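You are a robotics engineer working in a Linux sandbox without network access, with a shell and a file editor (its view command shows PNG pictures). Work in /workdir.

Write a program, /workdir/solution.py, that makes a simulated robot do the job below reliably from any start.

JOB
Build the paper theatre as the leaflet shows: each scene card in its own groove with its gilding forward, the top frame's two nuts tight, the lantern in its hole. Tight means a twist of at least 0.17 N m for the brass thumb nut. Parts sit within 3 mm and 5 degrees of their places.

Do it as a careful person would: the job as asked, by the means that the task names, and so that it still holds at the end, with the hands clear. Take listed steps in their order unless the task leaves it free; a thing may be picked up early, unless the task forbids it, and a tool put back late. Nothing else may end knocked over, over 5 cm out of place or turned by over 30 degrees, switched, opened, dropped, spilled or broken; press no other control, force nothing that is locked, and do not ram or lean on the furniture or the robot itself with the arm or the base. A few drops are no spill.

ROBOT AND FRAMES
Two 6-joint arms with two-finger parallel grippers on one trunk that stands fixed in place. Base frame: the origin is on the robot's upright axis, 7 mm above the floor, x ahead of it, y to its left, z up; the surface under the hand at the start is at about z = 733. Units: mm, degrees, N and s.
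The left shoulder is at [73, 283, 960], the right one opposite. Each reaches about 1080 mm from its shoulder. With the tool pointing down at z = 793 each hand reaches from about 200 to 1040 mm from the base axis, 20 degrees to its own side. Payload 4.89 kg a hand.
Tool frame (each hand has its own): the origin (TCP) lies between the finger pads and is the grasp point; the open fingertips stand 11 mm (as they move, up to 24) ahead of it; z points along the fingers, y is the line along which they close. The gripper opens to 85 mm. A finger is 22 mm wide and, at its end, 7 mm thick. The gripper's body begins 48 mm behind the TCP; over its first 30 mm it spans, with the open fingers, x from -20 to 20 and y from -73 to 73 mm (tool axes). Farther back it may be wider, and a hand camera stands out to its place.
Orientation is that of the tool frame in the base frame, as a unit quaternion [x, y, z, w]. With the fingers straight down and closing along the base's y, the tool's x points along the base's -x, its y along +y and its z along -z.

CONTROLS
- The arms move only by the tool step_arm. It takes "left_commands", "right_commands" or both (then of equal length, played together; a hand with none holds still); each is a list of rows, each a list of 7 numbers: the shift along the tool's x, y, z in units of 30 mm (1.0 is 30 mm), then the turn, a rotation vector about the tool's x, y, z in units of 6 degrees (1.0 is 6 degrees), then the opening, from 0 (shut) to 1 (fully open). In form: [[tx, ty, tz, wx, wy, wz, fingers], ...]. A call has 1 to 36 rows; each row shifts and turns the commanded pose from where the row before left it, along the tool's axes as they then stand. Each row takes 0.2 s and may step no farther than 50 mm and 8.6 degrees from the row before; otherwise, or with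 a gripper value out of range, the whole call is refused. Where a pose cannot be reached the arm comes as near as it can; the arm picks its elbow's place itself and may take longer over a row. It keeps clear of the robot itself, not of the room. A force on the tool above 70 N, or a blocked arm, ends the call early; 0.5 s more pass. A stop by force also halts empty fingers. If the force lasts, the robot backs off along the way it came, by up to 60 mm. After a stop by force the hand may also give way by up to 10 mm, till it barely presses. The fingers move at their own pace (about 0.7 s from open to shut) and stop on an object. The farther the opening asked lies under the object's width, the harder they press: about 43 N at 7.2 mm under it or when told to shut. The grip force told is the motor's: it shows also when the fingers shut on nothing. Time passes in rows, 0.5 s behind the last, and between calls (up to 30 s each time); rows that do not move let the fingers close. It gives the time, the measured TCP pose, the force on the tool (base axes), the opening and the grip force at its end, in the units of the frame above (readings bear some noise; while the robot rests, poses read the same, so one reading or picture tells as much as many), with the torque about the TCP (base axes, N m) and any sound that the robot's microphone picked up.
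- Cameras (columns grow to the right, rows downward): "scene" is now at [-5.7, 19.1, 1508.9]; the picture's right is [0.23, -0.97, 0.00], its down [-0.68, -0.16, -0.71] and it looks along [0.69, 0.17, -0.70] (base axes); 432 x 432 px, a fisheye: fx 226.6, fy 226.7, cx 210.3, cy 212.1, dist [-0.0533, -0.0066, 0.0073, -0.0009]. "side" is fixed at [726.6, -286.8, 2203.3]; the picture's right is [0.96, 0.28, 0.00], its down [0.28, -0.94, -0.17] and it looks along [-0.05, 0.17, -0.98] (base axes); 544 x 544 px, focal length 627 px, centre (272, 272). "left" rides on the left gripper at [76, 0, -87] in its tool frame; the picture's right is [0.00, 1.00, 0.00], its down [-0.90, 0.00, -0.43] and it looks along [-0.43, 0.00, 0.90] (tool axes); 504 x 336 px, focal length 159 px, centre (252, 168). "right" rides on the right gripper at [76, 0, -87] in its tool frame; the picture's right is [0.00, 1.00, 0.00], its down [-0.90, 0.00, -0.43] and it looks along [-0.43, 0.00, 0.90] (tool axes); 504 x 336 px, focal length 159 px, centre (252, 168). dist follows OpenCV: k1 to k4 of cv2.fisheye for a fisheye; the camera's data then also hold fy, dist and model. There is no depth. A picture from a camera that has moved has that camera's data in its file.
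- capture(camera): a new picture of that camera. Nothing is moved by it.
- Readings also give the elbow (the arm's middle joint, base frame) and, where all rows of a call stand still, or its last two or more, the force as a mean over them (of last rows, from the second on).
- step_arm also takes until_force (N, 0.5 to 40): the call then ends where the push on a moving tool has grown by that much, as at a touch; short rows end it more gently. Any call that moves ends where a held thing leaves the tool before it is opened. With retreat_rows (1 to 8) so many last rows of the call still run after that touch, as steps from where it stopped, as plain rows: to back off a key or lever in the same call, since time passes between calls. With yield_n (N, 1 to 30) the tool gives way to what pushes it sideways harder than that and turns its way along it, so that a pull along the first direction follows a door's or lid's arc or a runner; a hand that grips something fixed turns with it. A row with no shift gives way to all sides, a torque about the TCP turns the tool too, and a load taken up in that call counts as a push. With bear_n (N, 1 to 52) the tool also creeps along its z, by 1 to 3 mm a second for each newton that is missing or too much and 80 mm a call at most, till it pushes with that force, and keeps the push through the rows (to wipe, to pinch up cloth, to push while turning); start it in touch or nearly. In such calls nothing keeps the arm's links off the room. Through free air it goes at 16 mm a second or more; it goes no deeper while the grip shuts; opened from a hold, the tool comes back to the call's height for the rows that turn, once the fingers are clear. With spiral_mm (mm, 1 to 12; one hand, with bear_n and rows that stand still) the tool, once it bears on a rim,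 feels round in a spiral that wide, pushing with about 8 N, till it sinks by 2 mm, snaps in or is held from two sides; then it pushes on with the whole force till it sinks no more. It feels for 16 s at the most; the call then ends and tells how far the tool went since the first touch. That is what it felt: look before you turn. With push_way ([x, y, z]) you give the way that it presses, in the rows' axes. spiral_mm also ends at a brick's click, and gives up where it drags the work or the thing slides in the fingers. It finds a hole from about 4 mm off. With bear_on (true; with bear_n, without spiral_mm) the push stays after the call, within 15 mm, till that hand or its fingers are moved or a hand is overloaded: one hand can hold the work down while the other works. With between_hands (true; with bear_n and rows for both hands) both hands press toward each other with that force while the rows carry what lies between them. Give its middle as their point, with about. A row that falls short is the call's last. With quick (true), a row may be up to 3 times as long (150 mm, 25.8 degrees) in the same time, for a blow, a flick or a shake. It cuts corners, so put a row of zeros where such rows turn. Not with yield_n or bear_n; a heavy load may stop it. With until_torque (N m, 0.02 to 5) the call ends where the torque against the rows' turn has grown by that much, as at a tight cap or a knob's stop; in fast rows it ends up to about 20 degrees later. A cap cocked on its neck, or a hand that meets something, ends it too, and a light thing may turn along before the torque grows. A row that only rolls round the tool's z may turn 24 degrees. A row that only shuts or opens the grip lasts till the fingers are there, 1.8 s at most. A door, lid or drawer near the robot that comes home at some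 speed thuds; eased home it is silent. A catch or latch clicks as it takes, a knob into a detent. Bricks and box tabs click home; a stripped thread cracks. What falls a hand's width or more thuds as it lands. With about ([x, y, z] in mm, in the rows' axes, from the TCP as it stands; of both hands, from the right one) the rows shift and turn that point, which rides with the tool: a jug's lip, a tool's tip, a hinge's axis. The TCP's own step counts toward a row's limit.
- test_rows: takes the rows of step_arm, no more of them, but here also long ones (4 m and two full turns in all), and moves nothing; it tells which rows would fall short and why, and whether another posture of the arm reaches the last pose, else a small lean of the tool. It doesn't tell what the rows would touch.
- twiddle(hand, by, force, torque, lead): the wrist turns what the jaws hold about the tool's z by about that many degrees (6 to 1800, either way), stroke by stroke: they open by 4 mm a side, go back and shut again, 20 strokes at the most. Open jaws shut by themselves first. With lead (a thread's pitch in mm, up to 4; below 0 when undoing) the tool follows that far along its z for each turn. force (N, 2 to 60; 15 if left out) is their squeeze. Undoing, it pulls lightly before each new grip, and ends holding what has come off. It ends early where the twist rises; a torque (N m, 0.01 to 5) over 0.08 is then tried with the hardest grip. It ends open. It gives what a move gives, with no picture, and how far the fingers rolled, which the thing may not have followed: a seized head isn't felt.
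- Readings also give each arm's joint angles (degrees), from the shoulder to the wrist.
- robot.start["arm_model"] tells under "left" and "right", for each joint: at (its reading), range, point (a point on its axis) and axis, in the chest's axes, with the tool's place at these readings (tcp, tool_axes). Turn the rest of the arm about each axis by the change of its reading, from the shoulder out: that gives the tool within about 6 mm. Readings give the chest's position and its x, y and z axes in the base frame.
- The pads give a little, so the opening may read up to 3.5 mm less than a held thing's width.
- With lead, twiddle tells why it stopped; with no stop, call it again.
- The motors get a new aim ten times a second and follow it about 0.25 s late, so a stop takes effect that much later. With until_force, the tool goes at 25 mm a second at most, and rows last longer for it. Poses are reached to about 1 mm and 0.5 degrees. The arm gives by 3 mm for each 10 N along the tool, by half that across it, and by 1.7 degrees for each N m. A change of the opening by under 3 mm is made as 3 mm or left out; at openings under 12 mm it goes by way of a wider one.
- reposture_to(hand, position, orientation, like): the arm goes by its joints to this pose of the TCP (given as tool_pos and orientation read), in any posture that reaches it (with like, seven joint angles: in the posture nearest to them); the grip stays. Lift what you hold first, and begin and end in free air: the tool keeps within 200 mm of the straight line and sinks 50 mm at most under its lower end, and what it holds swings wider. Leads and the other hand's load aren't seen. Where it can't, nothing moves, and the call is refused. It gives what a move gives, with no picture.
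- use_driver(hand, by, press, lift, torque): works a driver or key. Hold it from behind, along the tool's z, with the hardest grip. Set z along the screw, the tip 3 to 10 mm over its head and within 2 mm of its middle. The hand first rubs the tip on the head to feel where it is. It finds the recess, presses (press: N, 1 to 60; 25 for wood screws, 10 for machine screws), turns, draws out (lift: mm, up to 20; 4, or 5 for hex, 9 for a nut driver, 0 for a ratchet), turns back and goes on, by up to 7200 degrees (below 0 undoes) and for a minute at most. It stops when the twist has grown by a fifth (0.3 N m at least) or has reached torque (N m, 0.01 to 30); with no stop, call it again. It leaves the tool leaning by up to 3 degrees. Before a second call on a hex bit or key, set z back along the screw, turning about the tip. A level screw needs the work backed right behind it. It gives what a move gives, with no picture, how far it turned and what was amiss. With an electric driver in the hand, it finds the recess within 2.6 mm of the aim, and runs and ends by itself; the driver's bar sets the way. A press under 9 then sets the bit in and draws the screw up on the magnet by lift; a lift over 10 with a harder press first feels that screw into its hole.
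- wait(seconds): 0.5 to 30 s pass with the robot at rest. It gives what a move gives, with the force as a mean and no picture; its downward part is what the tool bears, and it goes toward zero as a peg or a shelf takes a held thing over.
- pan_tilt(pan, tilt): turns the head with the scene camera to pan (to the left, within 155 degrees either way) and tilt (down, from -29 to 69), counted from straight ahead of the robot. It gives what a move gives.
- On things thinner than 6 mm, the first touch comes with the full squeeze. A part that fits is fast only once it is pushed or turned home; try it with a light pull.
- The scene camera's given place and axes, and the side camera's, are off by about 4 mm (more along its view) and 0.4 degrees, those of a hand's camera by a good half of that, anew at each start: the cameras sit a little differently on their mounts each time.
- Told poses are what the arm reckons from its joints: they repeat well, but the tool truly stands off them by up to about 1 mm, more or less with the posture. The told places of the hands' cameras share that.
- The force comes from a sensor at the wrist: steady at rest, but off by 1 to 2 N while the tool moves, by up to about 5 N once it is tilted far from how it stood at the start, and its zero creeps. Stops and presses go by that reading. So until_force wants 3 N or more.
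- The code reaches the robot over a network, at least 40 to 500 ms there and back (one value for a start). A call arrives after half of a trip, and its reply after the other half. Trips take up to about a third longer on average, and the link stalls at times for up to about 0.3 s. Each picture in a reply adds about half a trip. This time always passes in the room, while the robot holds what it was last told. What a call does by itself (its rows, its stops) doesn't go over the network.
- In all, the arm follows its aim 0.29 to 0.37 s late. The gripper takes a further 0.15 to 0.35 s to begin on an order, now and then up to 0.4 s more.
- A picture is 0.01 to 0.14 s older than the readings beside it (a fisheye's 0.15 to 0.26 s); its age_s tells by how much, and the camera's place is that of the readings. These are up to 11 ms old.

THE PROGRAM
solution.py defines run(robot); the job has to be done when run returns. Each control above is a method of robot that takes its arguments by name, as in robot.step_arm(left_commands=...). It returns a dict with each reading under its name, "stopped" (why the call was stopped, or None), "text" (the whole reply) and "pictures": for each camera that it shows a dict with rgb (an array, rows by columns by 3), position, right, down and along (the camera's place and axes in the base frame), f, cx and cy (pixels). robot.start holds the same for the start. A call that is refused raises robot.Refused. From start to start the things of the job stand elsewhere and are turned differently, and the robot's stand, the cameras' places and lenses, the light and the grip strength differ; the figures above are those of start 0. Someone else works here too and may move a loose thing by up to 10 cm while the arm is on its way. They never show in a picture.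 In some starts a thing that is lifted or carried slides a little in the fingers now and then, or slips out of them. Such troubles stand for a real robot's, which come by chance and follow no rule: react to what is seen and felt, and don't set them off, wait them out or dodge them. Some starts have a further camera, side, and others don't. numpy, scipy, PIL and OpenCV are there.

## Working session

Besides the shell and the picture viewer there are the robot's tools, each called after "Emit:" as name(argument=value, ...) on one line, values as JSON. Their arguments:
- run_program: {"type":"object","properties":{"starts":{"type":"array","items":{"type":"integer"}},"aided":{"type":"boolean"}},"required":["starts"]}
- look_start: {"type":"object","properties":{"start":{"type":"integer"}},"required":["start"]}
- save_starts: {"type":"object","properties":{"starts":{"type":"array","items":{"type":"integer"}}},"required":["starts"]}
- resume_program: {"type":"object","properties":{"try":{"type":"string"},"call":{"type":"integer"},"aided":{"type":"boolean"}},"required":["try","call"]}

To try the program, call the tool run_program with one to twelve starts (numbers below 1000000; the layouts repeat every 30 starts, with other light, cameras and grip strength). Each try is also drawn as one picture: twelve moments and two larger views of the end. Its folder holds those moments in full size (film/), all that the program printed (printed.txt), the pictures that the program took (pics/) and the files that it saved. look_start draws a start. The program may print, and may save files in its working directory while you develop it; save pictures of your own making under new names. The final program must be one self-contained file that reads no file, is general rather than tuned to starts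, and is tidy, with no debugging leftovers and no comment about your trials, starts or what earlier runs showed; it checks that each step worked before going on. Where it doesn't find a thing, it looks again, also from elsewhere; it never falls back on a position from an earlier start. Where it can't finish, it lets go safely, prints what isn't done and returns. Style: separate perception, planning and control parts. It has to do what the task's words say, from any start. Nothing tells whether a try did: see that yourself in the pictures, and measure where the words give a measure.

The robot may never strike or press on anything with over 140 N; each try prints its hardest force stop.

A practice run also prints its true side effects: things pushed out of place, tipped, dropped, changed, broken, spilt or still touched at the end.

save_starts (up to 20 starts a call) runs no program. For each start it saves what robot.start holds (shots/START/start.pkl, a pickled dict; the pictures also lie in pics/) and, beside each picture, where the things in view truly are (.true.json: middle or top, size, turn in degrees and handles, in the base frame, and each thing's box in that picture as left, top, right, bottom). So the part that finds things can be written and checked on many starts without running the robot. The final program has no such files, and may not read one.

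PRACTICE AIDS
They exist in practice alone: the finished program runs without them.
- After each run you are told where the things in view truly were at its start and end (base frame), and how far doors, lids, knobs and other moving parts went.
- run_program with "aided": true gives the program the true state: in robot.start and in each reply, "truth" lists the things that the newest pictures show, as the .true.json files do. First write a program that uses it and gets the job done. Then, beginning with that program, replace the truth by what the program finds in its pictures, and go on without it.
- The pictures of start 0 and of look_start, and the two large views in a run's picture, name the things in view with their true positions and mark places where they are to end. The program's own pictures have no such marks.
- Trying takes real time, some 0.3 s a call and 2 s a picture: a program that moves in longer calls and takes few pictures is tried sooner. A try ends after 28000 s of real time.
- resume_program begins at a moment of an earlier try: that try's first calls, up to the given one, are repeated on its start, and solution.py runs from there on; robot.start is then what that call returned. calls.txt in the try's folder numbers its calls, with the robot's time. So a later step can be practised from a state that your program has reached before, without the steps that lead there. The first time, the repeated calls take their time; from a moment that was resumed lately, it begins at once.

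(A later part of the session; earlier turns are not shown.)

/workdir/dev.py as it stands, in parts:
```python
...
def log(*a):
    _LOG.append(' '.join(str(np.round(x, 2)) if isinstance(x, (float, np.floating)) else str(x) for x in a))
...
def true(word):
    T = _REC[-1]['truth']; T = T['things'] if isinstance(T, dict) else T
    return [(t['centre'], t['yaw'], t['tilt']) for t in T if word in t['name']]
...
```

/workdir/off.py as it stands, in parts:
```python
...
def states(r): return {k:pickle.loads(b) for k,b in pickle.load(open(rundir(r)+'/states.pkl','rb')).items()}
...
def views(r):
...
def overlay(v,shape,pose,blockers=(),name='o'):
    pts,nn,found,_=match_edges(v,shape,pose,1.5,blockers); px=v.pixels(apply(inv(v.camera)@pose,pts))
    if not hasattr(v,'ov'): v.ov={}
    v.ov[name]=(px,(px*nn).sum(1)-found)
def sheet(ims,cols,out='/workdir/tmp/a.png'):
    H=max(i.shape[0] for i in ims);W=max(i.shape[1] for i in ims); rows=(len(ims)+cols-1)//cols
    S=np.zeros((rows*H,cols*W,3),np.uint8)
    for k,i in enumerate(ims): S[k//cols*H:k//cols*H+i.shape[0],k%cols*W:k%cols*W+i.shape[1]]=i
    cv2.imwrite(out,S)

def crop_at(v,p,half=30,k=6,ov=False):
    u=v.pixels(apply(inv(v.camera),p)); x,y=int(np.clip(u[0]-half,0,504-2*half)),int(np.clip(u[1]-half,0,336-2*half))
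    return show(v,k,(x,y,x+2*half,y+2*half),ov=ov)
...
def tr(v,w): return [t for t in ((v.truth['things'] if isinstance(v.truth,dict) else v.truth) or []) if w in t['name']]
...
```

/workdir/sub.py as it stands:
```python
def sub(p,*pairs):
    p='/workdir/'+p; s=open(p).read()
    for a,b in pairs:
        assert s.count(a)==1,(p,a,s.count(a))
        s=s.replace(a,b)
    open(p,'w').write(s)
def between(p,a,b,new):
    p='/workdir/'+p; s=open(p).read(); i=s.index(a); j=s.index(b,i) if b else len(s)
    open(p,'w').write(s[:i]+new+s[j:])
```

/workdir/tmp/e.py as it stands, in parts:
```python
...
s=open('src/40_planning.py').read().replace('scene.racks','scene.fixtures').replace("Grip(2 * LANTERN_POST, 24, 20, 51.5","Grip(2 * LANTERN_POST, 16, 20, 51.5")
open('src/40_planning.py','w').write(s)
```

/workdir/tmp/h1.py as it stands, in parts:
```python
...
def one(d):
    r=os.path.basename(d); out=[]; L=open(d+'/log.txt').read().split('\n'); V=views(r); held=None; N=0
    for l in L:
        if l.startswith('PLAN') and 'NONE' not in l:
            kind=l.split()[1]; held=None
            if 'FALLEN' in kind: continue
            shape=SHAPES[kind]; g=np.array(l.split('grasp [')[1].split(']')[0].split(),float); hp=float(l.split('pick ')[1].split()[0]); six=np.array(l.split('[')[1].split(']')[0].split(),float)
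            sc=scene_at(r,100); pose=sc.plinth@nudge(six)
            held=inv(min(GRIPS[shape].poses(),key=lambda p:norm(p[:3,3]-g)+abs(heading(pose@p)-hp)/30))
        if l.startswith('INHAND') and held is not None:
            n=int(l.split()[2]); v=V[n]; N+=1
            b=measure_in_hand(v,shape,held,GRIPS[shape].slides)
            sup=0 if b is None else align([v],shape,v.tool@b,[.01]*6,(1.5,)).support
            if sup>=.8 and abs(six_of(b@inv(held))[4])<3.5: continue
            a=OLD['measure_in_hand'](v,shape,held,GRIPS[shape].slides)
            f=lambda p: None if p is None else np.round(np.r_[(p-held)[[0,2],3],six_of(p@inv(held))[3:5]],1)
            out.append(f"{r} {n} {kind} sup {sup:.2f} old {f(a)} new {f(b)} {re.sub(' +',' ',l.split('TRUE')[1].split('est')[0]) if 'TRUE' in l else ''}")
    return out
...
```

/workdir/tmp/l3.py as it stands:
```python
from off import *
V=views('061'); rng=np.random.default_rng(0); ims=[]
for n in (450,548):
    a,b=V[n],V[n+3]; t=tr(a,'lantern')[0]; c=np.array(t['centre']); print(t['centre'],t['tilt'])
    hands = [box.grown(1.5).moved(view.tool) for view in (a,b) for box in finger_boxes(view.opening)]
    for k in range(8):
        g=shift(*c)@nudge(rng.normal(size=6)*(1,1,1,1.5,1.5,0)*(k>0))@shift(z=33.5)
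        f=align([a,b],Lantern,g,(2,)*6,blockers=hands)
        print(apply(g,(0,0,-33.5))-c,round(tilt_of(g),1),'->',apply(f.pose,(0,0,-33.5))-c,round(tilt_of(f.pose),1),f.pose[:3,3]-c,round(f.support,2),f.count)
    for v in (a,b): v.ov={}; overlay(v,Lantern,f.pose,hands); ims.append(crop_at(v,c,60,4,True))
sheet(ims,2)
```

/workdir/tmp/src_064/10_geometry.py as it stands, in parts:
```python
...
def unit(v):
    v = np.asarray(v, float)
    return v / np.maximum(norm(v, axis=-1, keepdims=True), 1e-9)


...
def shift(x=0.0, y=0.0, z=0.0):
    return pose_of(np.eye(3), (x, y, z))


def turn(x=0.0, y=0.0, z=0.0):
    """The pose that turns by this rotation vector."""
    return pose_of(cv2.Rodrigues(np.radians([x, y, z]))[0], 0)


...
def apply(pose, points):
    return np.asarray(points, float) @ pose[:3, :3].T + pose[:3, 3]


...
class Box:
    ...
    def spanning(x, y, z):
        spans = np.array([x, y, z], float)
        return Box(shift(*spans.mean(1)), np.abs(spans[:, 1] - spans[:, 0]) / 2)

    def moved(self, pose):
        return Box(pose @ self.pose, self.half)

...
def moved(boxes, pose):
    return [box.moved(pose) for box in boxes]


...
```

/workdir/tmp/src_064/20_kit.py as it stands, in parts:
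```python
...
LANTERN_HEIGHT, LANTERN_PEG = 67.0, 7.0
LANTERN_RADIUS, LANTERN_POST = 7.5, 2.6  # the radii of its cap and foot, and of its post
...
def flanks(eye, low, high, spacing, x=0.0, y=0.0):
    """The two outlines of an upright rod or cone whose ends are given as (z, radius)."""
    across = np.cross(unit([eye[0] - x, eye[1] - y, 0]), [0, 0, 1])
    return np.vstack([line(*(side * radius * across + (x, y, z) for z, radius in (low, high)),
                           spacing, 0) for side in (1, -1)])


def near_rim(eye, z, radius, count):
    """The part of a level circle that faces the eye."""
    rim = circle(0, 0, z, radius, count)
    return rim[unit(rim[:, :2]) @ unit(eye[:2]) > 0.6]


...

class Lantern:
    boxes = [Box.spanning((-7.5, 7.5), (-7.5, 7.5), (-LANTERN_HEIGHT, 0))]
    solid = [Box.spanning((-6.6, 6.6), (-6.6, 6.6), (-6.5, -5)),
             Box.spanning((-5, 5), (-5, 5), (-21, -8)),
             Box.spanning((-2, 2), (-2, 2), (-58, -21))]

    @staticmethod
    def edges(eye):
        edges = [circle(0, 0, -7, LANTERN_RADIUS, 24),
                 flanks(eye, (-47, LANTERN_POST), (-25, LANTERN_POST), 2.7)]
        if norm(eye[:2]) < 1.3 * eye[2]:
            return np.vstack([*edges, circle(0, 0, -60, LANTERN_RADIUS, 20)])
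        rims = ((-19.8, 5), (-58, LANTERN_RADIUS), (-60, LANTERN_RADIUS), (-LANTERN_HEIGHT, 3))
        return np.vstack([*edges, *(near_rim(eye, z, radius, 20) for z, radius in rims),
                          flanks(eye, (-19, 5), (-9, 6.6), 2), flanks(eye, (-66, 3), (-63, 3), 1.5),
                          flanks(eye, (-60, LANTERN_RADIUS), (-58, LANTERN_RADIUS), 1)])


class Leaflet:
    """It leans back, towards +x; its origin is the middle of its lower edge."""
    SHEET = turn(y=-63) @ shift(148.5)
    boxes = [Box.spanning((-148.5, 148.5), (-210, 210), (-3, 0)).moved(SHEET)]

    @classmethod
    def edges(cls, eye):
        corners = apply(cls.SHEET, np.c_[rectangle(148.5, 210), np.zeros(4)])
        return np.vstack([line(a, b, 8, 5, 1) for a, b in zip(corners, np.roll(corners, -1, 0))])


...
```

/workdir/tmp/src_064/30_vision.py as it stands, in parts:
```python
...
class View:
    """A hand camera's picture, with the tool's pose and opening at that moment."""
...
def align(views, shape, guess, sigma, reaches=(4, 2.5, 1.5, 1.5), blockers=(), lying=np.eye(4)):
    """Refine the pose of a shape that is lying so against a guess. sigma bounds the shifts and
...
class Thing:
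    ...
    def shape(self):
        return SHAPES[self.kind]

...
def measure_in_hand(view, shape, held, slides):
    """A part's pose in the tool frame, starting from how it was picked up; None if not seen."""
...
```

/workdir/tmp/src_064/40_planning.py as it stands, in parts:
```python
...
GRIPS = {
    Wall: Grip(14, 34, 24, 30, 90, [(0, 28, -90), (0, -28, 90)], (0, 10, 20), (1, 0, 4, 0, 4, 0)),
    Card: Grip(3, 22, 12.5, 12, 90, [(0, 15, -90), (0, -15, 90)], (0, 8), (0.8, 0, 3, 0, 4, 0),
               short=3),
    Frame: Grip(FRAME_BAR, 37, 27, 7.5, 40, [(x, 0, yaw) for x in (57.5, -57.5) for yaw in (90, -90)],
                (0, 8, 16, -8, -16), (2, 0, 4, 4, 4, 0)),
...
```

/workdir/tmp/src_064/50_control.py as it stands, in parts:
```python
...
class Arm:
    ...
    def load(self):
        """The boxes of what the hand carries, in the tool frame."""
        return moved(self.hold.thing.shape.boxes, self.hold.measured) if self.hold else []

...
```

View /workdir/tmp/a.png

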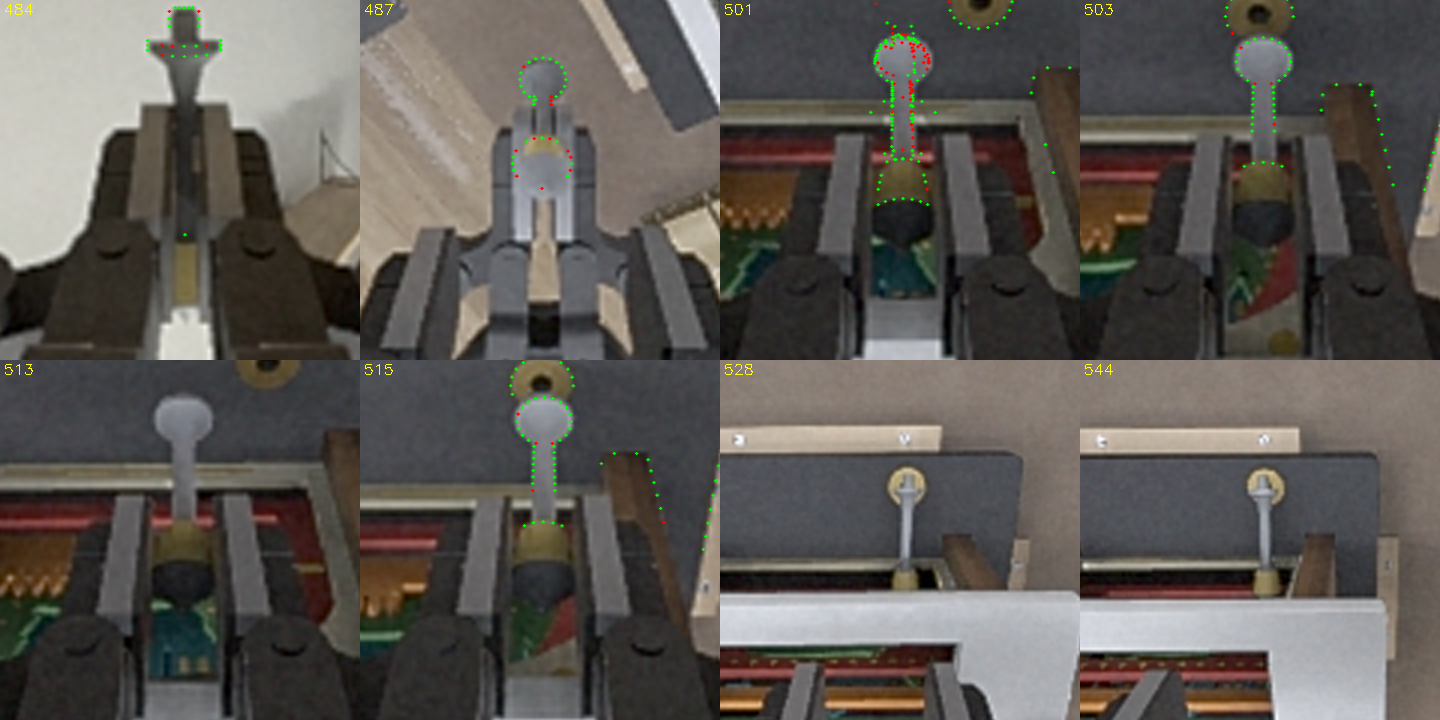

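```bash
cd /workdir && sed -n '40,72p' src/20_kit.py; cat tmp/h1.py | head -40; cat tmp/f4.py; grep -c "INHAND Lantern.*TRUE" runs/*/log.txt | grep -v ":0" | tr '\n' ' ' | sed 's/runs\///g; s/\/log.txt//g'
```

```text
    length, way = norm(b - a), unit(b - a)
    count = max(1, int((length - 2 * trim) / spacing) + 1)
    at = np.linspace(trim, length - trim, count) if count > 1 else np.array([length / 2])
    return np.c_[a + at[:, None] * way, np.tile(way, (count, 1)), np.full(count, bright)]


def circle(x, y, z, radius, count=20, bright=0):
    """Edge samples round a level circle; bright is 1 if the inside is the brighter side."""
    a = np.linspace(0, 2 * np.pi, count, endpoint=False)
    c, s, zero = np.cos(a), np.sin(a), np.zeros(count)
    return np.c_[x + radius * c, y + radius * s, z + zero, -s, c, zero, bright + zero]


def flanks(eye, low, high, spacing, x=0.0, y=0.0):
    """The two outlines of an upright rod or cone whose ends are given as (z, radius)."""
    across = np.cross(unit([eye[0] - x, eye[1] - y, 0]), [0, 0, 1])
    return np.vstack([line(*(side * radius * across + (x, y, z) for z, radius in (low, high)),
                           spacing, 0) for side in (1, -1)])


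def near_rim(eye, z, radius, count):
    """The part of a level circle that faces the eye."""
    rim = circle(0, 0, z, radius, count)
    return rim[unit(rim[:, :2]) @ unit(eye[:2]) > 0.6]


def rectangle(half_x, half_y, x=0.0, y=0.0):
    return [(x + half_x, y + half_y), (x - half_x, y + half_y),
            (x - half_x, y - half_y), (x + half_x, y - half_y)]


def prism(eye, corners, depth, spacing=4.0, trim=1.5, bright=0, foot=False, uprights=False):
    """Visible edges of an upright prism whose top (z = 0) has the material to the left of
from off import *
import off,re,sys
from multiprocessing import Pool
OLD={}; exec(''.join(open(f).read() for f in sorted(glob.glob('/workdir/tmp/src_053/*.py'))),OLD.update(__name__='__main__') or OLD)
def one(d):
    r=os.path.basename(d); out=[]; L=open(d+'/log.txt').read().split('\n'); V=views(r); held=None; N=0
    for l in L:
        if l.startswith('PLAN') and 'NONE' not in l:
            kind=l.split()[1]; held=None
            if 'FALLEN' in kind: continue
            shape=SHAPES[kind]; g=np.array(l.split('grasp [')[1].split(']')[0].split(),float); hp=float(l.split('pick ')[1].split()[0]); six=np.array(l.split('[')[1].split(']')[0].split(),float)
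            sc=scene_at(r,100); pose=sc.plinth@nudge(six)
            held=inv(min(GRIPS[shape].poses(),key=lambda p:norm(p[:3,3]-g)+abs(heading(pose@p)-hp)/30))
        if l.startswith('INHAND') and held is not None:
            n=int(l.split()[2]); v=V[n]; N+=1
            b=measure_in_hand(v,shape,held,GRIPS[shape].slides)
            sup=0 if b is None else align([v],shape,v.tool@b,[.01]*6,(1.5,)).support
            if sup>=.8 and abs(six_of(b@inv(held))[4])<3.5: continue
            a=OLD['measure_in_hand'](v,shape,held,GRIPS[shape].slides)
            f=lambda p: None if p is None else np.round(np.r_[(p-held)[[0,2],3],six_of(p@inv(held))[3:5]],1)
            out.append(f"{r} {n} {kind} sup {sup:.2f} old {f(a)} new {f(b)} {re.sub(' +',' ',l.split('TRUE')[1].split('est')[0]) if 'TRUE' in l else ''}")
    return out
if __name__=='__main__':
    for x in sum(Pool(2).map(one,[d for g in sys.argv[1:] for d in sorted(glob.glob(f'/workdir/runs/{g}*'))]),[]): print(x)
import off
from off import *
import sys
_c=climb; SC=[]
def c2(*a):
    r=_c(*a); SC.append(r); return r
off.climb=c2
CASES=[('028_start32',(187,189),'fence'),('042',(174,176,178),'forest'),('043',(172,174,176),'forest'),('045',(292,294,296),'fence'),('046',(398,400,402),'arch'),*[('052_start50',(n,n+2,n+4),'arch') for n in (280,297,311,326,349)],('033_start38',(141,143,145),'town'),('033_start39',(131,133,135),'sky'),('033_start39',(248,250,252),'fence'),
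 ('027_start20',(452,454),'lantern'),*[('031',(n,n+2,n+4),'lantern') for n in (430,494)],*[('032',(n,n+2,n+4),'lantern') for n in (430,496,565,647)]]
def painted2(colour,tolerance):
    return lambda a,b: np.exp(-(colour_gap(a,colour,0.3)/tolerance)**2)*np.clip((colour_gap(b,colour,0.6)-colour_gap(a,colour,0.6))/0.15,-0.5,1)
def painted3(colour,tolerance):
    return lambda a,b: np.exp(-(colour_gap(a,colour,0.3)/tolerance)**2)*np.minimum(colour_gap(a-b,0,0.7)/0.2,1)
def one(c):
    r,ns,kind=c; V=views(r); vs=[V[n] for n in ns]; sc=scene_at(r,ns[0]); out=f'{r} {ns[0]} {kind}'
    B=sc.boxes(but=sc.known(kind)); sh=SHAPES[kind]
    def err(pose):
        c=apply(pose,(0,0,sh.boxes[0].pose[2,3])); return min([norm(t['centre']-c) for v in V.values() if abs(v.n-ns[1])<3 for t in tr(v,kind)],default=999)
    for f in (painted,):
        off.painted=f; SC.clear(); F=spot_fallen(vs,fallen_pattern(kind),sc.table,B)
        out+=f' | T{max([s for s,p in SC if err(p)<10],default=0):.2f} F{max([s for s,p in SC if err(p)>20],default=0):.2f} '+(f'{F[0].merit:.0f}/{F[0].support:.2f}@{err(F[0].pose):.1f}' if F else '-')
    return out
import multiprocessing as mp
for o in mp.Pool(4).map(one,CASES): print(o)
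018_start5:2 018_start6:2 018_start8:2 020_start7:2 020_start9:2 021_start10:2 021_start15:2 021_start16:2 027_start11:4 027_start14:2 027_start17:2 027_start18:2 027_start19:2 028_start21:2 028_start22:2 028_start24:2 028_start25:2 028_start26:2 028_start27:2 028_start28:2 028_start30:2 031_start22:7 032_start22:16 033_start34:2 033_start35:2 033_start36:2 033_start37:2 033_start38:2 033_start39:2 033_start40:2 033_start44:2 052_start33:2 052_start41:2 052_start42:2 052_start43:2 052_start45:2 052_start46:2 052_start47:2 052_start48:2 052_start49:2 052_start51:2 052_start52:2 058_start36:8 059_start36:4 060_start36:7 061_start36:8 062_start36:13 063_start36:10 
```

```bash
cd /workdir && cat > tmp/l5.py <<'E'
from off import *
import off,re
S=[]
for d in sorted(glob.glob('/workdir/runs/0[23456]*')):
    r=os.path.basename(d)
    if not os.path.exists(d+'/views.pkl') or int(r[:3])<27: continue
    ns=[int(l.split()[2]) for l in open(d+'/log.txt') if l.startswith('INHAND Lantern')]
    if not ns: continue
    V=views(r); st=states(r)
    for n in ns:
        v=V[n]
        if 12<v.opening<16:
            t=tr(v,'lantern') if v.truth else []
            S.append((r,n,dict(image=v.image.astype('u1'),focal=v.focal,centre=v.centre,tool=v.tool,mount=v.mount,opening=v.opening,grey=v.grey),t[0] if t else None))
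pickle.dump(S,open('tmp/lant.pkl','wb')); print(len(S),sum(s[3] is not None for s in S))
E
./py tmp/l5.py; cat > tmp/l2.py <<'E'
from off import *
V=views('062'); ims=[]
for n in (695,713,729):
    v=V[n]; ims.append(crop_at(v,tr(v,'lantern')[0]['centre'],36,8))
S=pickle.load(open('tmp/lant.pkl','rb'))
for r,n,d,t in S[5::28][:7]:
    v=View(**d); v.n=n; ims.append(crop_at(v,apply(v.tool,(0,0,22)),36,8))
sheet([i[:,140:-140] for i in ims],5)
E
./py tmp/l2.py
```

```text
170 120
```

View /workdir/tmp/a.png

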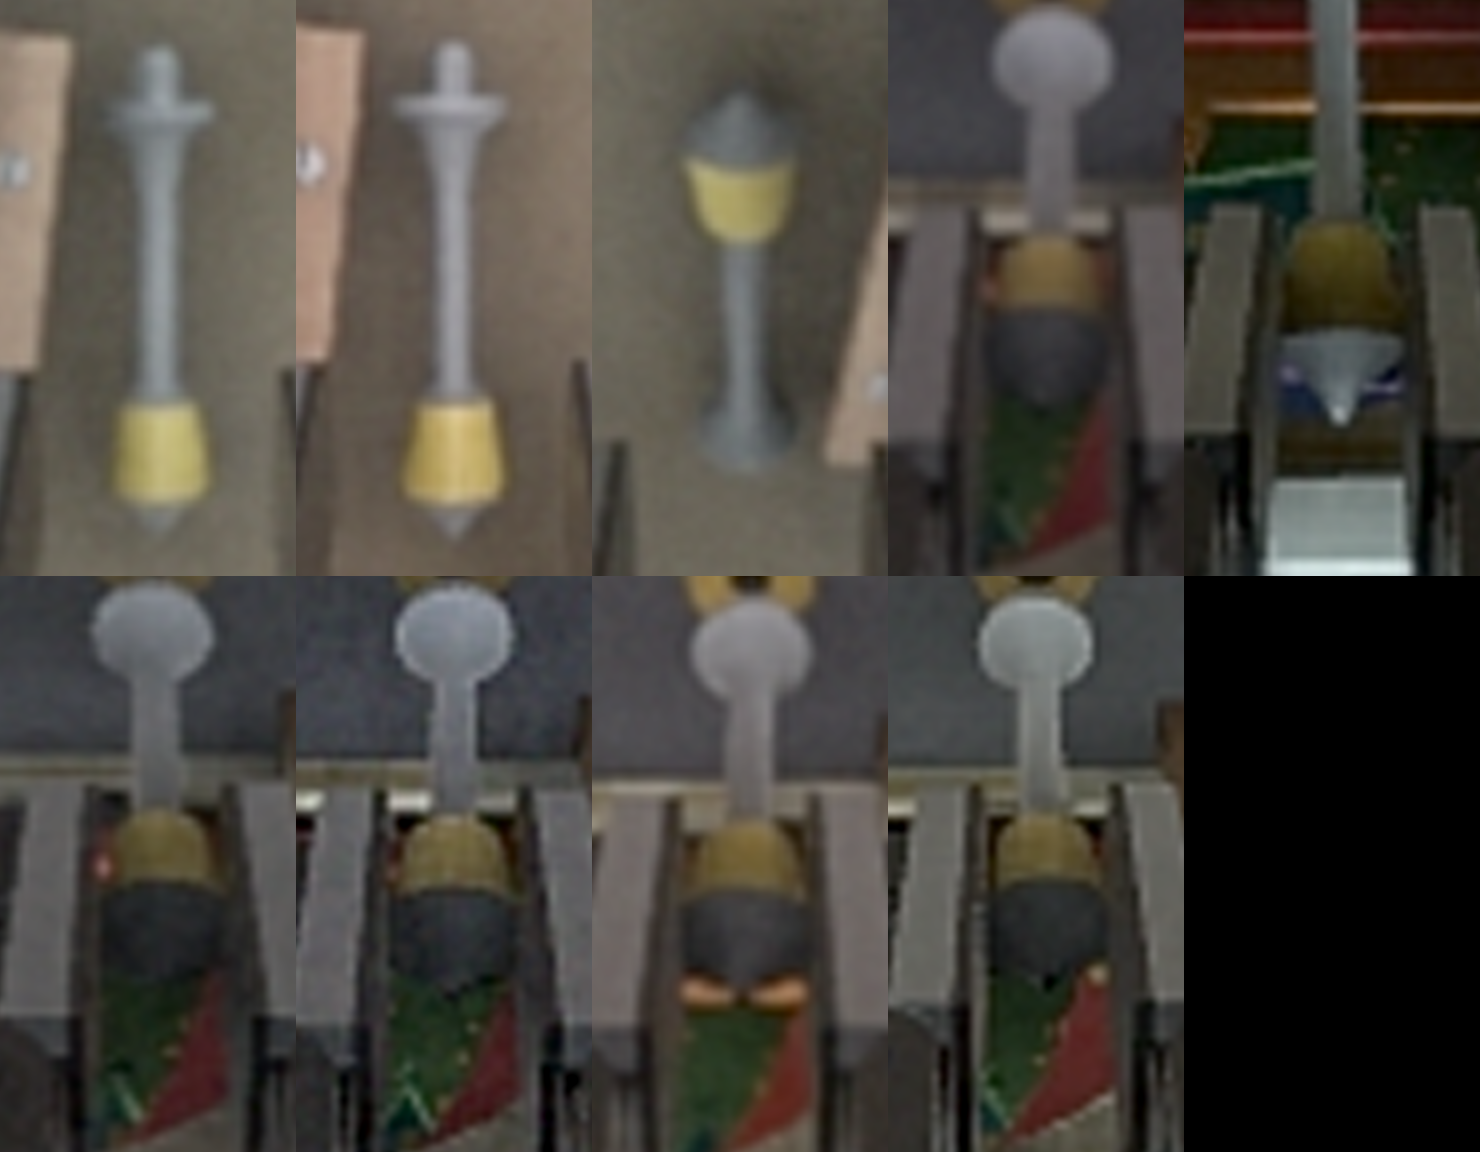

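```bash
cd /workdir && cat > tmp/e.py <<'E'
from sub import *
between('src/20_kit.py',"class Lantern:","class Leaflet:",'''class Lantern:
    boxes = [Box.spanning((-7.5, 7.5), (-7.5, 7.5), (-LANTERN_HEIGHT, 0))]
    solid = [Box.spanning((-half, half), (-half, half), span).moved(turn(z=yaw)) for yaw in (0, 30, 60)
             for half, span in ((2.4, (-7, -2.5)), (5.3, (-7.6, -6.4)), (4, (-19.5, -7)), (2.2, (-58, -19)),
                                (5.3, (-60, -58)))]

    @staticmethod
    def edges(eye):
        rims = ((-7, LANTERN_RADIUS), (-19.8, 5), (-60, LANTERN_RADIUS), (-LANTERN_HEIGHT, 3))
        edges = [*(near_rim(eye, z, radius, 24) for z, radius in rims),
                 flanks(eye, (-19, 5), (-9, 6.6), 2), flanks(eye, (-66, 3), (-63, 3), 1.5),
                 flanks(eye, (-47, LANTERN_POST), (-25, LANTERN_POST), 2.7)]
        if norm(eye[:2]) > 1.3 * (eye[2] + LANTERN_HEIGHT):  # seen from the side
            return np.vstack([*edges, near_rim(eye, -58, LANTERN_RADIUS, 20),
                              flanks(eye, (-60, LANTERN_RADIUS), (-58, LANTERN_RADIUS), 1)])
        return np.vstack([*edges, *(near_rim(-eye, z, LANTERN_RADIUS, 20, -0.5) for z in (-7, -58.5))])


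''')
sub('src/20_kit.py',('''def near_rim(eye, z, radius, count):
    """The part of a level circle that faces the eye."""''','''def near_rim(eye, z, radius, count, facing=0.6):
    """The part of a level circle that faces the eye, by this cosine at least."""'''),("unit(eye[:2]) > 0.6]","unit(eye[:2]) > facing]"))
E
cat sub.py; PYTHONPATH=. python3 tmp/e.py; grep -n -B3 -A3 "^class Leaflet" src/20_kit.py; cat > tmp/l6.py <<'E'
from off import *
import off,sys
from multiprocessing import Pool
OLD={}; exec(''.join(open(f).read() for f in sorted(glob.glob('/workdir/tmp/src_064/*.py'))),OLD.update(__name__='__main__') or OLD)
S=[s for s in pickle.load(open('tmp/lant.pkl','rb')) if s[3] and s[3]['tilt']<=1]
def one(s):
    r,n,d,t=s; d=dict(d,image=d['image'].astype('f4')); v=View(**d); true=inv(v.tool)@shift(*t['centre'])@shift(z=33.5); out=[]
    for M in (OLD,vars(off)):
        row=[]
        for p in ((0,0,0),(0,0,-5),(0,0,3),(1,0,0),(-1,0,0),(2.5,0,0),(-2.5,0,0)):
            q=M['measure_in_hand'](v,M['Lantern'],shift(*p)@true,GRIPS[Lantern].slides)
            row.append([np.nan]*3 if q is None else apply(v.tool@q,(0,0,-67))-apply(v.tool@true,(0,0,-67)))
        out.append(row)
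    return out
if __name__=='__main__':
    E=np.array(Pool(2).map(one,S[::int(sys.argv[1])])); print(E.shape)
    for m in (0,1):
        print('old new'.split()[m])
        for k in range(E.shape[2]): e=E[:,m,k]; print(k,'nan',np.isnan(e[:,0]).sum(),'mean',np.nanmean(e,0),'sd',np.nanstd(e,0),'max',np.nanmax(np.abs(e),0))
E
time ./py tmp/l6.py 3
```

```text
def sub(p,*pairs):
    p='/workdir/'+p; s=open(p).read()
    for a,b in pairs:
        assert s.count(a)==1,(p,a,s.count(a))
        s=s.replace(a,b)
    open(p,'w').write(s)
def between(p,a,b,new):
    p='/workdir/'+p; s=open(p).read(); i=s.index(a); j=s.index(b,i) if b else len(s)
    open(p,'w').write(s[:i]+new+s[j:])
191-        return np.vstack([*edges, *(near_rim(-eye, z, LANTERN_RADIUS, 20, -0.5) for z in (-7, -58.5))])
192-
193-
194:class Leaflet:
195-    """It leans back, towards +x; its origin is the middle of its lower edge."""
196-    SHEET = turn(y=-63) @ shift(148.5)
197-    boxes = [Box.spanning((-148.5, 148.5), (-210, 210), (-3, 0)).moved(SHEET)]
(33, 2, 7, 3)
old
0 nan 0 mean [0.42 0.05 0.42] sd [0.4  0.64 1.1 ] max [1.51 1.45 2.82]
1 nan 0 mean [0.33 0.04 0.57] sd [0.4  0.63 1.09] max [1.44 1.46 2.85]
2 nan 0 mean [0.62 0.09 0.17] sd [1.42 0.85 2.4 ] max [5.65 3.34 8.17]
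3 nan 0 mean [-0.17  0.09  1.47] sd [0.72 0.8  1.39] max [3.33 3.24 4.06]
4 nan 0 mean [ 0.94  0.14 -0.43] sd [1.05 0.76 1.91] max [3.47 1.74 7.79]
5 nan 0 mean [-0.61  0.1   2.35] sd [1.73 0.73 1.99] max [5.55 1.9  4.73]
6 nan 0 mean [ 1.17  0.23 -1.16] sd [1.71 0.96 3.02] max [2.91 2.7  6.32]
new
0 nan 0 mean [ 0.12 -0.12 -0.07] sd [1.47 0.64 2.74] max [ 8.02  1.68 14.26]
1 nan 0 mean [-0.15 -0.07  0.51] sd [0.62 0.58 1.11] max [2.11 1.48 3.01]
2 nan 1 mean [ 0.05 -0.06  0.09] sd [0.94 0.59 1.35] max [4.6  1.49 4.62]
3 nan 0 mean [-0.04 -0.14  0.18] sd [2.51 0.65 4.39] max [ 8.18  1.59 13.7 ]
4 nan 1 mean [ 0.53 -0.01 -0.75] sd [0.47 0.59 1.11] max [1.63 1.53 2.84]
5 nan 1 mean [-1.29 -0.25  2.15] sd [1.9  0.75 3.31] max [ 6.04  1.54 10.96]
6 nan 1 mean [ 1.51  0.06 -2.46] sd [0.5  0.69 1.09] max [2.69 1.58 4.74]
real	0m56.874s
user	1m46.370s
sys	0m0.119s
```

```bash
cd /workdir && cat > tmp/l7.py <<'E'
from off import *
S=[s for s in pickle.load(open('tmp/lant.pkl','rb')) if s[3] and s[3]['tilt']<=1][::3]
ims=[]; sup=[]
for r,n,d,t in S:
    v=View(**dict(d,image=d['image'].astype('f4'))); v.n=n; true=shift(*t['centre'])@shift(z=33.5)
    f=align([v],Lantern,true@shift(z=-7),(1,1,1,2,2,.1),(3,2,1.5,1.5),lying=shift(z=7)); sup.append(f.support)
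    q=measure_in_hand(v,Lantern,inv(v.tool)@true,GRIPS[Lantern].slides); e=norm(apply(v.tool@q,(0,0,-67))-apply(true,(0,0,-67)))
    if len(ims)<8 or e>3:
        overlay(v,Lantern,f.pose); ims.append(crop_at(v,apply(v.tool,(0,0,22)),40,6,True)[:,150:-150])
        if e>3: print(r,n,e,f.support); overlay(v,Lantern,v.tool@q); ims.append(crop_at(v,apply(v.tool,(0,0,22)),40,6,True)[:,150:-150])
print(np.round(sup,2)); sheet(ims[:16],8)
E
./py tmp/l7.py
```

```text
027_start11 468 16.440910902286866 0.7213114754098361
[0.72 0.93 0.88 0.8  0.89 0.91 0.88 0.98 0.71 0.91 0.84 0.81 0.84 0.84 0.93 0.86 0.91 0.96 0.89 0.95 0.89 0.92 0.81 0.91 0.98 0.83 0.69 0.87 0.87 0.9  0.8  0.84 0.75]
```

View /workdir/tmp/a.png

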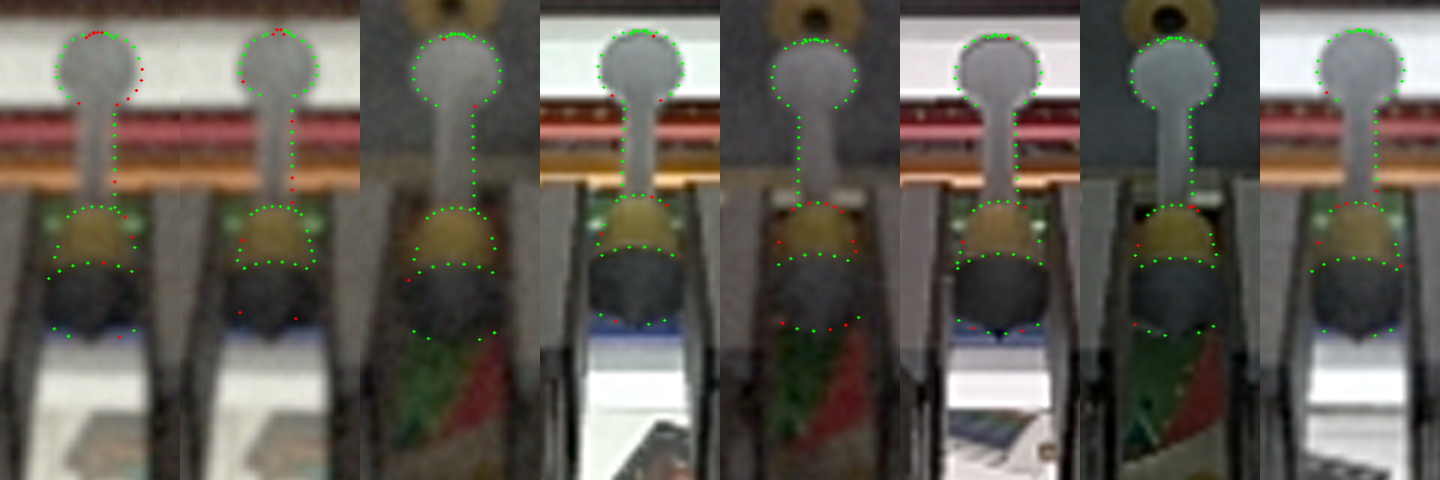

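```bash
cd /workdir && cat > tmp/l8.py <<'E'
from off import *
from multiprocessing import Pool
S=[s for s in pickle.load(open('tmp/lant.pkl','rb')) if s[3] and s[3]['tilt']<=1][::3]
Lantern.solid=[Box.spanning((-half, half), (-half, half), span).moved(turn(z=yaw)) for yaw in (0, 45)
             for half, span in ((2.4, (-7, -2.5)), (5.4, (-7.6, -6.4)), (3.6, (-19.5, -7)), (1.9, (-58, -19)))]
def mk(P):
    def edges(eye):
        rims = ((P['cz'], P['cr']), (P['gz'], P['gr']), (-60, P['fr']))
        e = [*(near_rim(eye, z, radius, 24) for z, radius in rims), flanks(eye, (-19, P['gr']), (-9, P['gt']), 2), flanks(eye, (-47, P['pr']), (-25, P['pr']), 2.7)]
        return np.vstack([*e, near_rim(-eye, P['cz'], P['cr'], 20, -0.5),near_rim(-eye, P['fz'], P['fr'], 20, -0.5)])
    return edges
def ev(P):
    Lantern.edges=staticmethod(mk(P)); o=[]
    for r,n,d,t in S:
        v=View(**dict(d,image=d['image'].astype('f4'))); true=shift(*t['centre'])@shift(z=33.5)
        f=align([v],Lantern,true@shift(z=-7),(.7,1,.7,2,2,.1),(3,2,1.5,1.5),lying=shift(z=7)); o.append([f.support,f.count,*(apply(f.pose,(0,0,-33.5))-t['centre'])])
    return np.r_[np.mean(o,0)*[100,1,1,1,1],np.min(o,0)[0]]
B=dict(cz=-7,cr=7.5,gz=-19.8,gr=5,gt=6.6,pr=2.6,fr=7.5,fz=-58.5)
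J=[B]+[{**B,k:B[k]+s*(.6 if k[1]=='z' else .3)} for k in B for s in (1,-1)]
if __name__=='__main__':
    for P,o in zip(J,Pool(2).map(ev,J)): print({k:round(v,1) for k,v in P.items() if v!=B[k]},o)
E
./py tmp/l8.py
```

```text
{} [87.08 51.33  0.19  0.02  0.14  0.6 ]
{'cz': -6.4} [82.46 49.61  0.17  0.01 -0.03  0.66]
{'cz': -7.6} [88.84 50.06  0.19  0.03  0.35  0.63]
{'cr': 7.8} [85.95 51.18  0.2   0.02  0.23  0.68]
{'cr': 7.2} [86.03 48.39  0.17  0.03  0.11  0.6 ]
{'gz': -19.2} [88.4  52.18  0.15  0.02  0.09  0.68]
{'gz': -20.4} [82.28 48.61  0.19  0.01  0.15  0.55]
{'gr': 5.3} [84.32 48.61  0.21  0.01  0.16  0.69]
{'gr': 4.7} [87.4  52.48  0.16  0.02  0.12  0.65]
{'gt': 6.9} [87.32 50.91  0.2   0.01  0.14  0.65]
{'gt': 6.3} [87.36 52.24  0.19  0.02  0.14  0.62]
{'pr': 2.9} [86.8  51.27  0.23  0.01  0.12  0.71]
{'pr': 2.3} [80.49 47.64  0.18  0.    0.15  0.58]
{'fr': 7.8} [85.86 50.76  0.26  0.02  0.08  0.59]
{'fr': 7.2} [84.5  49.76  0.12  0.03  0.18  0.66]
{'fz': -57.9} [86.74 51.15  0.11  0.    0.11  0.62]
{'fz': -59.1} [86.76 51.21  0.27  0.03  0.17  0.63]
```

```bash
cd /workdir && cat > tmp/e.py <<'E'
from sub import *
between('src/20_kit.py',"class Lantern:","class Leaflet:",'''class Lantern:
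    """From the top: a pointed cap, the glass, the post, a round foot and the peg."""
    boxes = [Box.spanning((-7.5, 7.5), (-7.5, 7.5), (-LANTERN_HEIGHT, 0))]
    solid = [Box.spanning((-half, half), (-half, half), span).moved(turn(z=yaw)) for yaw in (0, 45)
             for half, span in ((2.4, (-7, -2.5)), (5.4, (-8, -6.8)), (3.6, (-19, -7)), (1.9, (-58, -19)))]

    @staticmethod
    def edges(eye):
        cap, glass, foot = (-7.4, LANTERN_RADIUS), (-19.5, 4.9), (-60, LANTERN_RADIUS)
        edges = [*(near_rim(eye, *rim, 24) for rim in (cap, glass, foot)),
                 flanks(eye, (-19, 5), (-9, 6.6), 2), flanks(eye, (-47, 2.7), (-25, 2.7), 2.7)]
        if norm(eye[:2]) < 1.3 * (eye[2] + LANTERN_HEIGHT):  # from above, the far rims show, too
            return np.vstack([*edges, *(near_rim(-eye, z, LANTERN_RADIUS, 20, -0.5) for z in (-7.4, -58.5))])
        return np.vstack([*edges, near_rim(eye, -58, LANTERN_RADIUS, 20), near_rim(eye, -LANTERN_HEIGHT, 3, 20),
                          flanks(eye, foot, (-58, LANTERN_RADIUS), 1), flanks(eye, (-66, 3), (-63, 3), 1.5)])


''')
E
PYTHONPATH=. python3 tmp/e.py; ./py tmp/l6.py 2; ./py tmp/l3.py; ./py tmp/f4.py | grep lantern
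```

```text
(49, 2, 7, 3)
old
0 nan 0 mean [ 0.44 -0.    0.21] sd [0.64 0.63 1.16] max [3.75 1.45 4.42]
1 nan 0 mean [ 0.27 -0.01  0.5 ] sd [0.45 0.62 1.  ] max [0.98 1.46 2.88]
2 nan 0 mean [ 0.92  0.   -0.44] sd [1.61 0.86 2.32] max [7.85 3.77 9.24]
3 nan 0 mean [-0.26 -0.07  1.52] sd [0.45 0.55 0.97] max [1.36 1.43 3.97]
4 nan 0 mean [ 0.89  0.05 -0.6 ] sd [0.87 0.78 1.49] max [3.64 1.91 6.38]
5 nan 0 mean [-0.39  0.03  1.89] sd [2.05 0.91 2.63] max [5.73 3.78 6.36]
6 nan 0 mean [ 1.3   0.08 -1.51] sd [1.53 1.06 2.66] max [2.91 3.17 5.67]
new
0 nan 0 mean [-0.05 -0.1   0.41] sd [0.74 0.58 1.15] max [3.59 1.46 4.6 ]
1 nan 0 mean [-0.21 -0.09  0.64] sd [0.54 0.56 0.9 ] max [2.24 1.45 2.79]
2 nan 0 mean [ 0.07 -0.1   0.2 ] sd [0.97 0.59 1.63] max [4.15 1.46 6.65]
3 nan 0 mean [-0.7  -0.15  1.49] sd [0.86 0.61 1.23] max [2.59 1.54 3.88]
4 nan 0 mean [ 0.51 -0.02 -0.61] sd [0.56 0.62 0.92] max [2.   1.47 2.63]
5 nan 0 mean [-0.65 -0.14  1.39] sd [2.55 0.82 3.27] max [5.04 2.3  5.88]
6 nan 0 mean [ 1.58  0.05 -2.31] sd [0.54 0.82 1.02] max [3.73 2.07 4.32]
[489.0, -1.0, 982.0] 0
[0. 0. 0.] 0.0 -> [-0.1 -1.   0.4] 0.9 [ 0.32 -0.68 33.9 ] 0.59 48
[ 1.3   0.95 -0.7 ] 2.1 -> [-0.29 -1.06  0.29] 1.9 [ 0.15 -0.02 33.77] 0.6 49
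[-2.33 -0.22 -1.25] 1.4 -> [-0.71 -1.08  0.25] 1.0 [-0.91 -0.5  33.74] 0.64 54
[ 0.41  1.04 -0.13] 2.3 -> [-0.1  -0.4   0.59] 0.6 [-0.23 -0.72 34.09] 0.63 53
[ 0.9   0.09 -0.74] 1.5 -> [-0.27 -1.09  0.31] 1.5 [ 0.12 -0.33 33.8 ] 0.63 52
[-1.01 -0.21 -0.16] 0.9 -> [ 0.06 -0.53  0.53] 0.6 [ 0.21 -0.86 34.03] 0.63 52
[-0.65 -0.13  0.78] 2.9 -> [-0.22 -0.37  0.57] 0.8 [-0.53 -0.72 34.07] 0.64 54
[1.35 0.78 0.26] 2.2 -> [-0.05 -1.28  0.33] 1.7 [ 0.7  -0.64 33.82] 0.64 51
[490.0, 0.0, 983.0] 1
[0. 0. 0.] 0.0 -> [ 0.52 -0.94  0.02] 0.8 [ 0.98 -0.79 33.52] 0.65 55
[-1.29  0.4   0.43] 2.1 -> [ 0.12 -0.75  0.08] 0.3 [-0.02 -0.61 33.58] 0.66 57
[-0.44 -1.17  1.74] 0.9 -> [ 0.54 -0.94  0.05] 0.9 [ 1.02 -0.79 33.54] 0.67 56
[1.58 1.32 0.63] 3.3 -> [ 0.42 -0.45 -0.3 ] 3.5 [ 1.2   1.45 33.13] 0.57 47
[ 1.   -0.62  1.82] 2.2 -> [ 0.44 -0.99  0.02] 1.0 [ 0.87 -0.61 33.52] 0.67 56
[0.05 2.   0.19] 1.1 -> [ 0.18 -0.87  0.  ] 1.1 [ 0.36 -0.27 33.5 ] 0.66 56
[-1.28  0.63  0.58] 2.2 -> [ 0.19 -0.72  0.1 ] 0.1 [ 0.13 -0.67 33.6 ] 0.66 56
[-0.29  1.57 -0.43] 1.2 -> [ 0.31 -0.97 -0.03] 1.2 [ 0.68 -0.38 33.46] 0.68 58
027_start20 452 lantern | T0.86 F0.48 97/0.82@2.2
031 430 lantern | T0.89 F0.45 146/0.82@1.5
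031 494 lantern | T0.86 F0.61 124/0.78@0.6
032 430 lantern | T0.33 F0.29 -
032 496 lantern | T0.83 F0.43 162/0.86@1.3
032 565 lantern | T0.83 F0.40 91/0.70@1.9
032 647 lantern | T0.87 F0.41 103/0.73@1.0
```

```bash
cd /workdir; cat > tmp/l9.py <<'E'
import glob,re,numpy as np
for d in sorted(glob.glob('/workdir/runs/0[2-5]*')):
    if d.split('/')[-1][:3] not in ('020','021','027','028','033','052'): continue
    fallen=False; last=None
    for l in open(d+'/log.txt'):
        if l.startswith('STATE'): fallen=False; last=None
        if 'FALLEN' in l: fallen=True
        if l.startswith('INHAND') and 'TRUE' in l and not fallen:
            o=np.array(l.split('off [')[1].split(']')[0].split(),float); t=l.split('tilt ')[1].split()[0]
            if 2.5<np.linalg.norm(o[[0,2]])<25 and last!=l.split()[1]: last=l.split()[1]; print(d.split('/')[-1],*l.split()[1:3],o.round(1),t,end=' | ')
E
python3 tmp/l9.py
```

```text
020_start9 Card 119 [1.4 0.3 2.4] 2 | 020_start9 Card 262 [1.  0.1 3.9] 2 | 021_start10 Card 168 [ 3.1 -0.4  2.4] 4 | 021_start11 Card 217 [4.  0.3 6.2] 10 | 021_start12 Wall 63 [ 3.2 -0.4  1.3] 4 | 021_start12 Card 140 [-0.   0.5 -3.6] 0 | 021_start12 Card 211 [0.1 0.3 2.9] 1 | 021_start15 Wall 34 [ 3.3 -0.6  3. ] 4 | 021_start15 Wall 60 [2.1 0.1 1.8] 3 | 021_start15 Card 97 [1.6 0.7 3.5] 3 | 021_start15 Card 271 [ 0.8 -0.7  2.8] 3 | 021_start16 Card 138 [-0.4  0.5 -5.8] 0 | 021_start17 Wall 57 [2.7 0.6 2.3] 4 | 021_start17 Card 98 [12.8  0.  -0.7] 0 | 027_start11 Wall 80 [ 2.6 -0.5  2.9] 4 | 027_start11 Card 295 [2.2 0.2 4.6] 4 | 027_start17 Card 116 [1.4 0.2 4.9] 3 | 027_start18 Wall 44 [2.7 0.3 0.8] 3 | 027_start18 Wall 73 [ 2.2 -0.1  1.9] 3 | 027_start20 Card 214 [ 2.5 -0.4  3.6] 3 | 027_start20 Frame 297 [-0.1 -0.7  8. ] 4 | 028_start21 Wall 46 [-0.5  0.6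  3.3] 1 | 028_start21 Card 198 [ 1.5 -0.2  5.9] 4 | 028_start21 Card 228 [1.7 0.1 3.8] 3 | 028_start21 Frame 305 [0.2 0.9 3.6] 2 | 028_start22 Card 225 [2.  0.1 2.5] 3 | 028_start24 Card 131 [9.7 0.5 4.1] 16 | 028_start24 Card 158 [-0.3  0.3 -5. ] 0 | 028_start24 Card 199 [ 1.   0.2 -2.5] 1 | 028_start24 Card 226 [2.6 0.2 3.9] 4 | 028_start24 Card 254 [ 2.6  0.1 -0.7] 3 | 028_start27 Frame 293 [-0.4 -0.2 -3.2] 2 | 028_start29 Card 213 [1.5 0.5 4.8] 3 | 028_start31 Wall 32 [2.9 1.3 1.3] 4 | 033_start33 Frame 277 [ 0.2 -0.4  4.4] 3 | 033_start35 Card 182 [ 1.7 -0.3  1.9] 2 | 033_start35 Frame 318 [ 0.2 -0.9 -3.2] 2 | 033_start37 Card 178 [2.4 0.4 3.4] 3 | 033_start37 Card 204 [ 1.  -0.5  2.3] 2 | 033_start37 Card 226 [ 2.3 -0.1  3.8] 3 | 033_start37 Card 255 [ 2.  -0.3  3.4] 3 | 033_start39 Frame 344 [ 0.9 -0.7  3.1] 2 | 033_start40 Wall 45 [ 2.1  0.3 -1.5] 0 | 033_start40 Nut 351 [ 2.   1.  -1.6] 0 | 033_start41 Card 85 [ 1.  -0.3  4.5] 3 | 033_start41 Frame 283 [-0.2  0.1  3.9] 2 | 033_start42 Wall 58 [ 7.2  0.8 15.9] 1 | 033_start44 Card 99 [4.  0.2 8.7] 6 | 052_start33 Card 149 [ 1.6 -0.1  2.6] 3 | 052_start46 Wall 46 [ 7.6 -0.1 20. ] 1 | 052_start46 Wall 84 [ 2.3 -0.2  1.9] 2 | 052_start49 Card 141 [2.5 0.2 4.6] 4 | 052_start49 Card 208 [2.1 0.4 4.4] 3 | 052_start50 Card 169 [10.5 -0.3  0.4] 19 | 052_start51 Card 182 [ 1.7 -0.3  2.9] 2 | 052_start52 Card 108 [ 1.6 -0.2  3.4] 3 | 
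```

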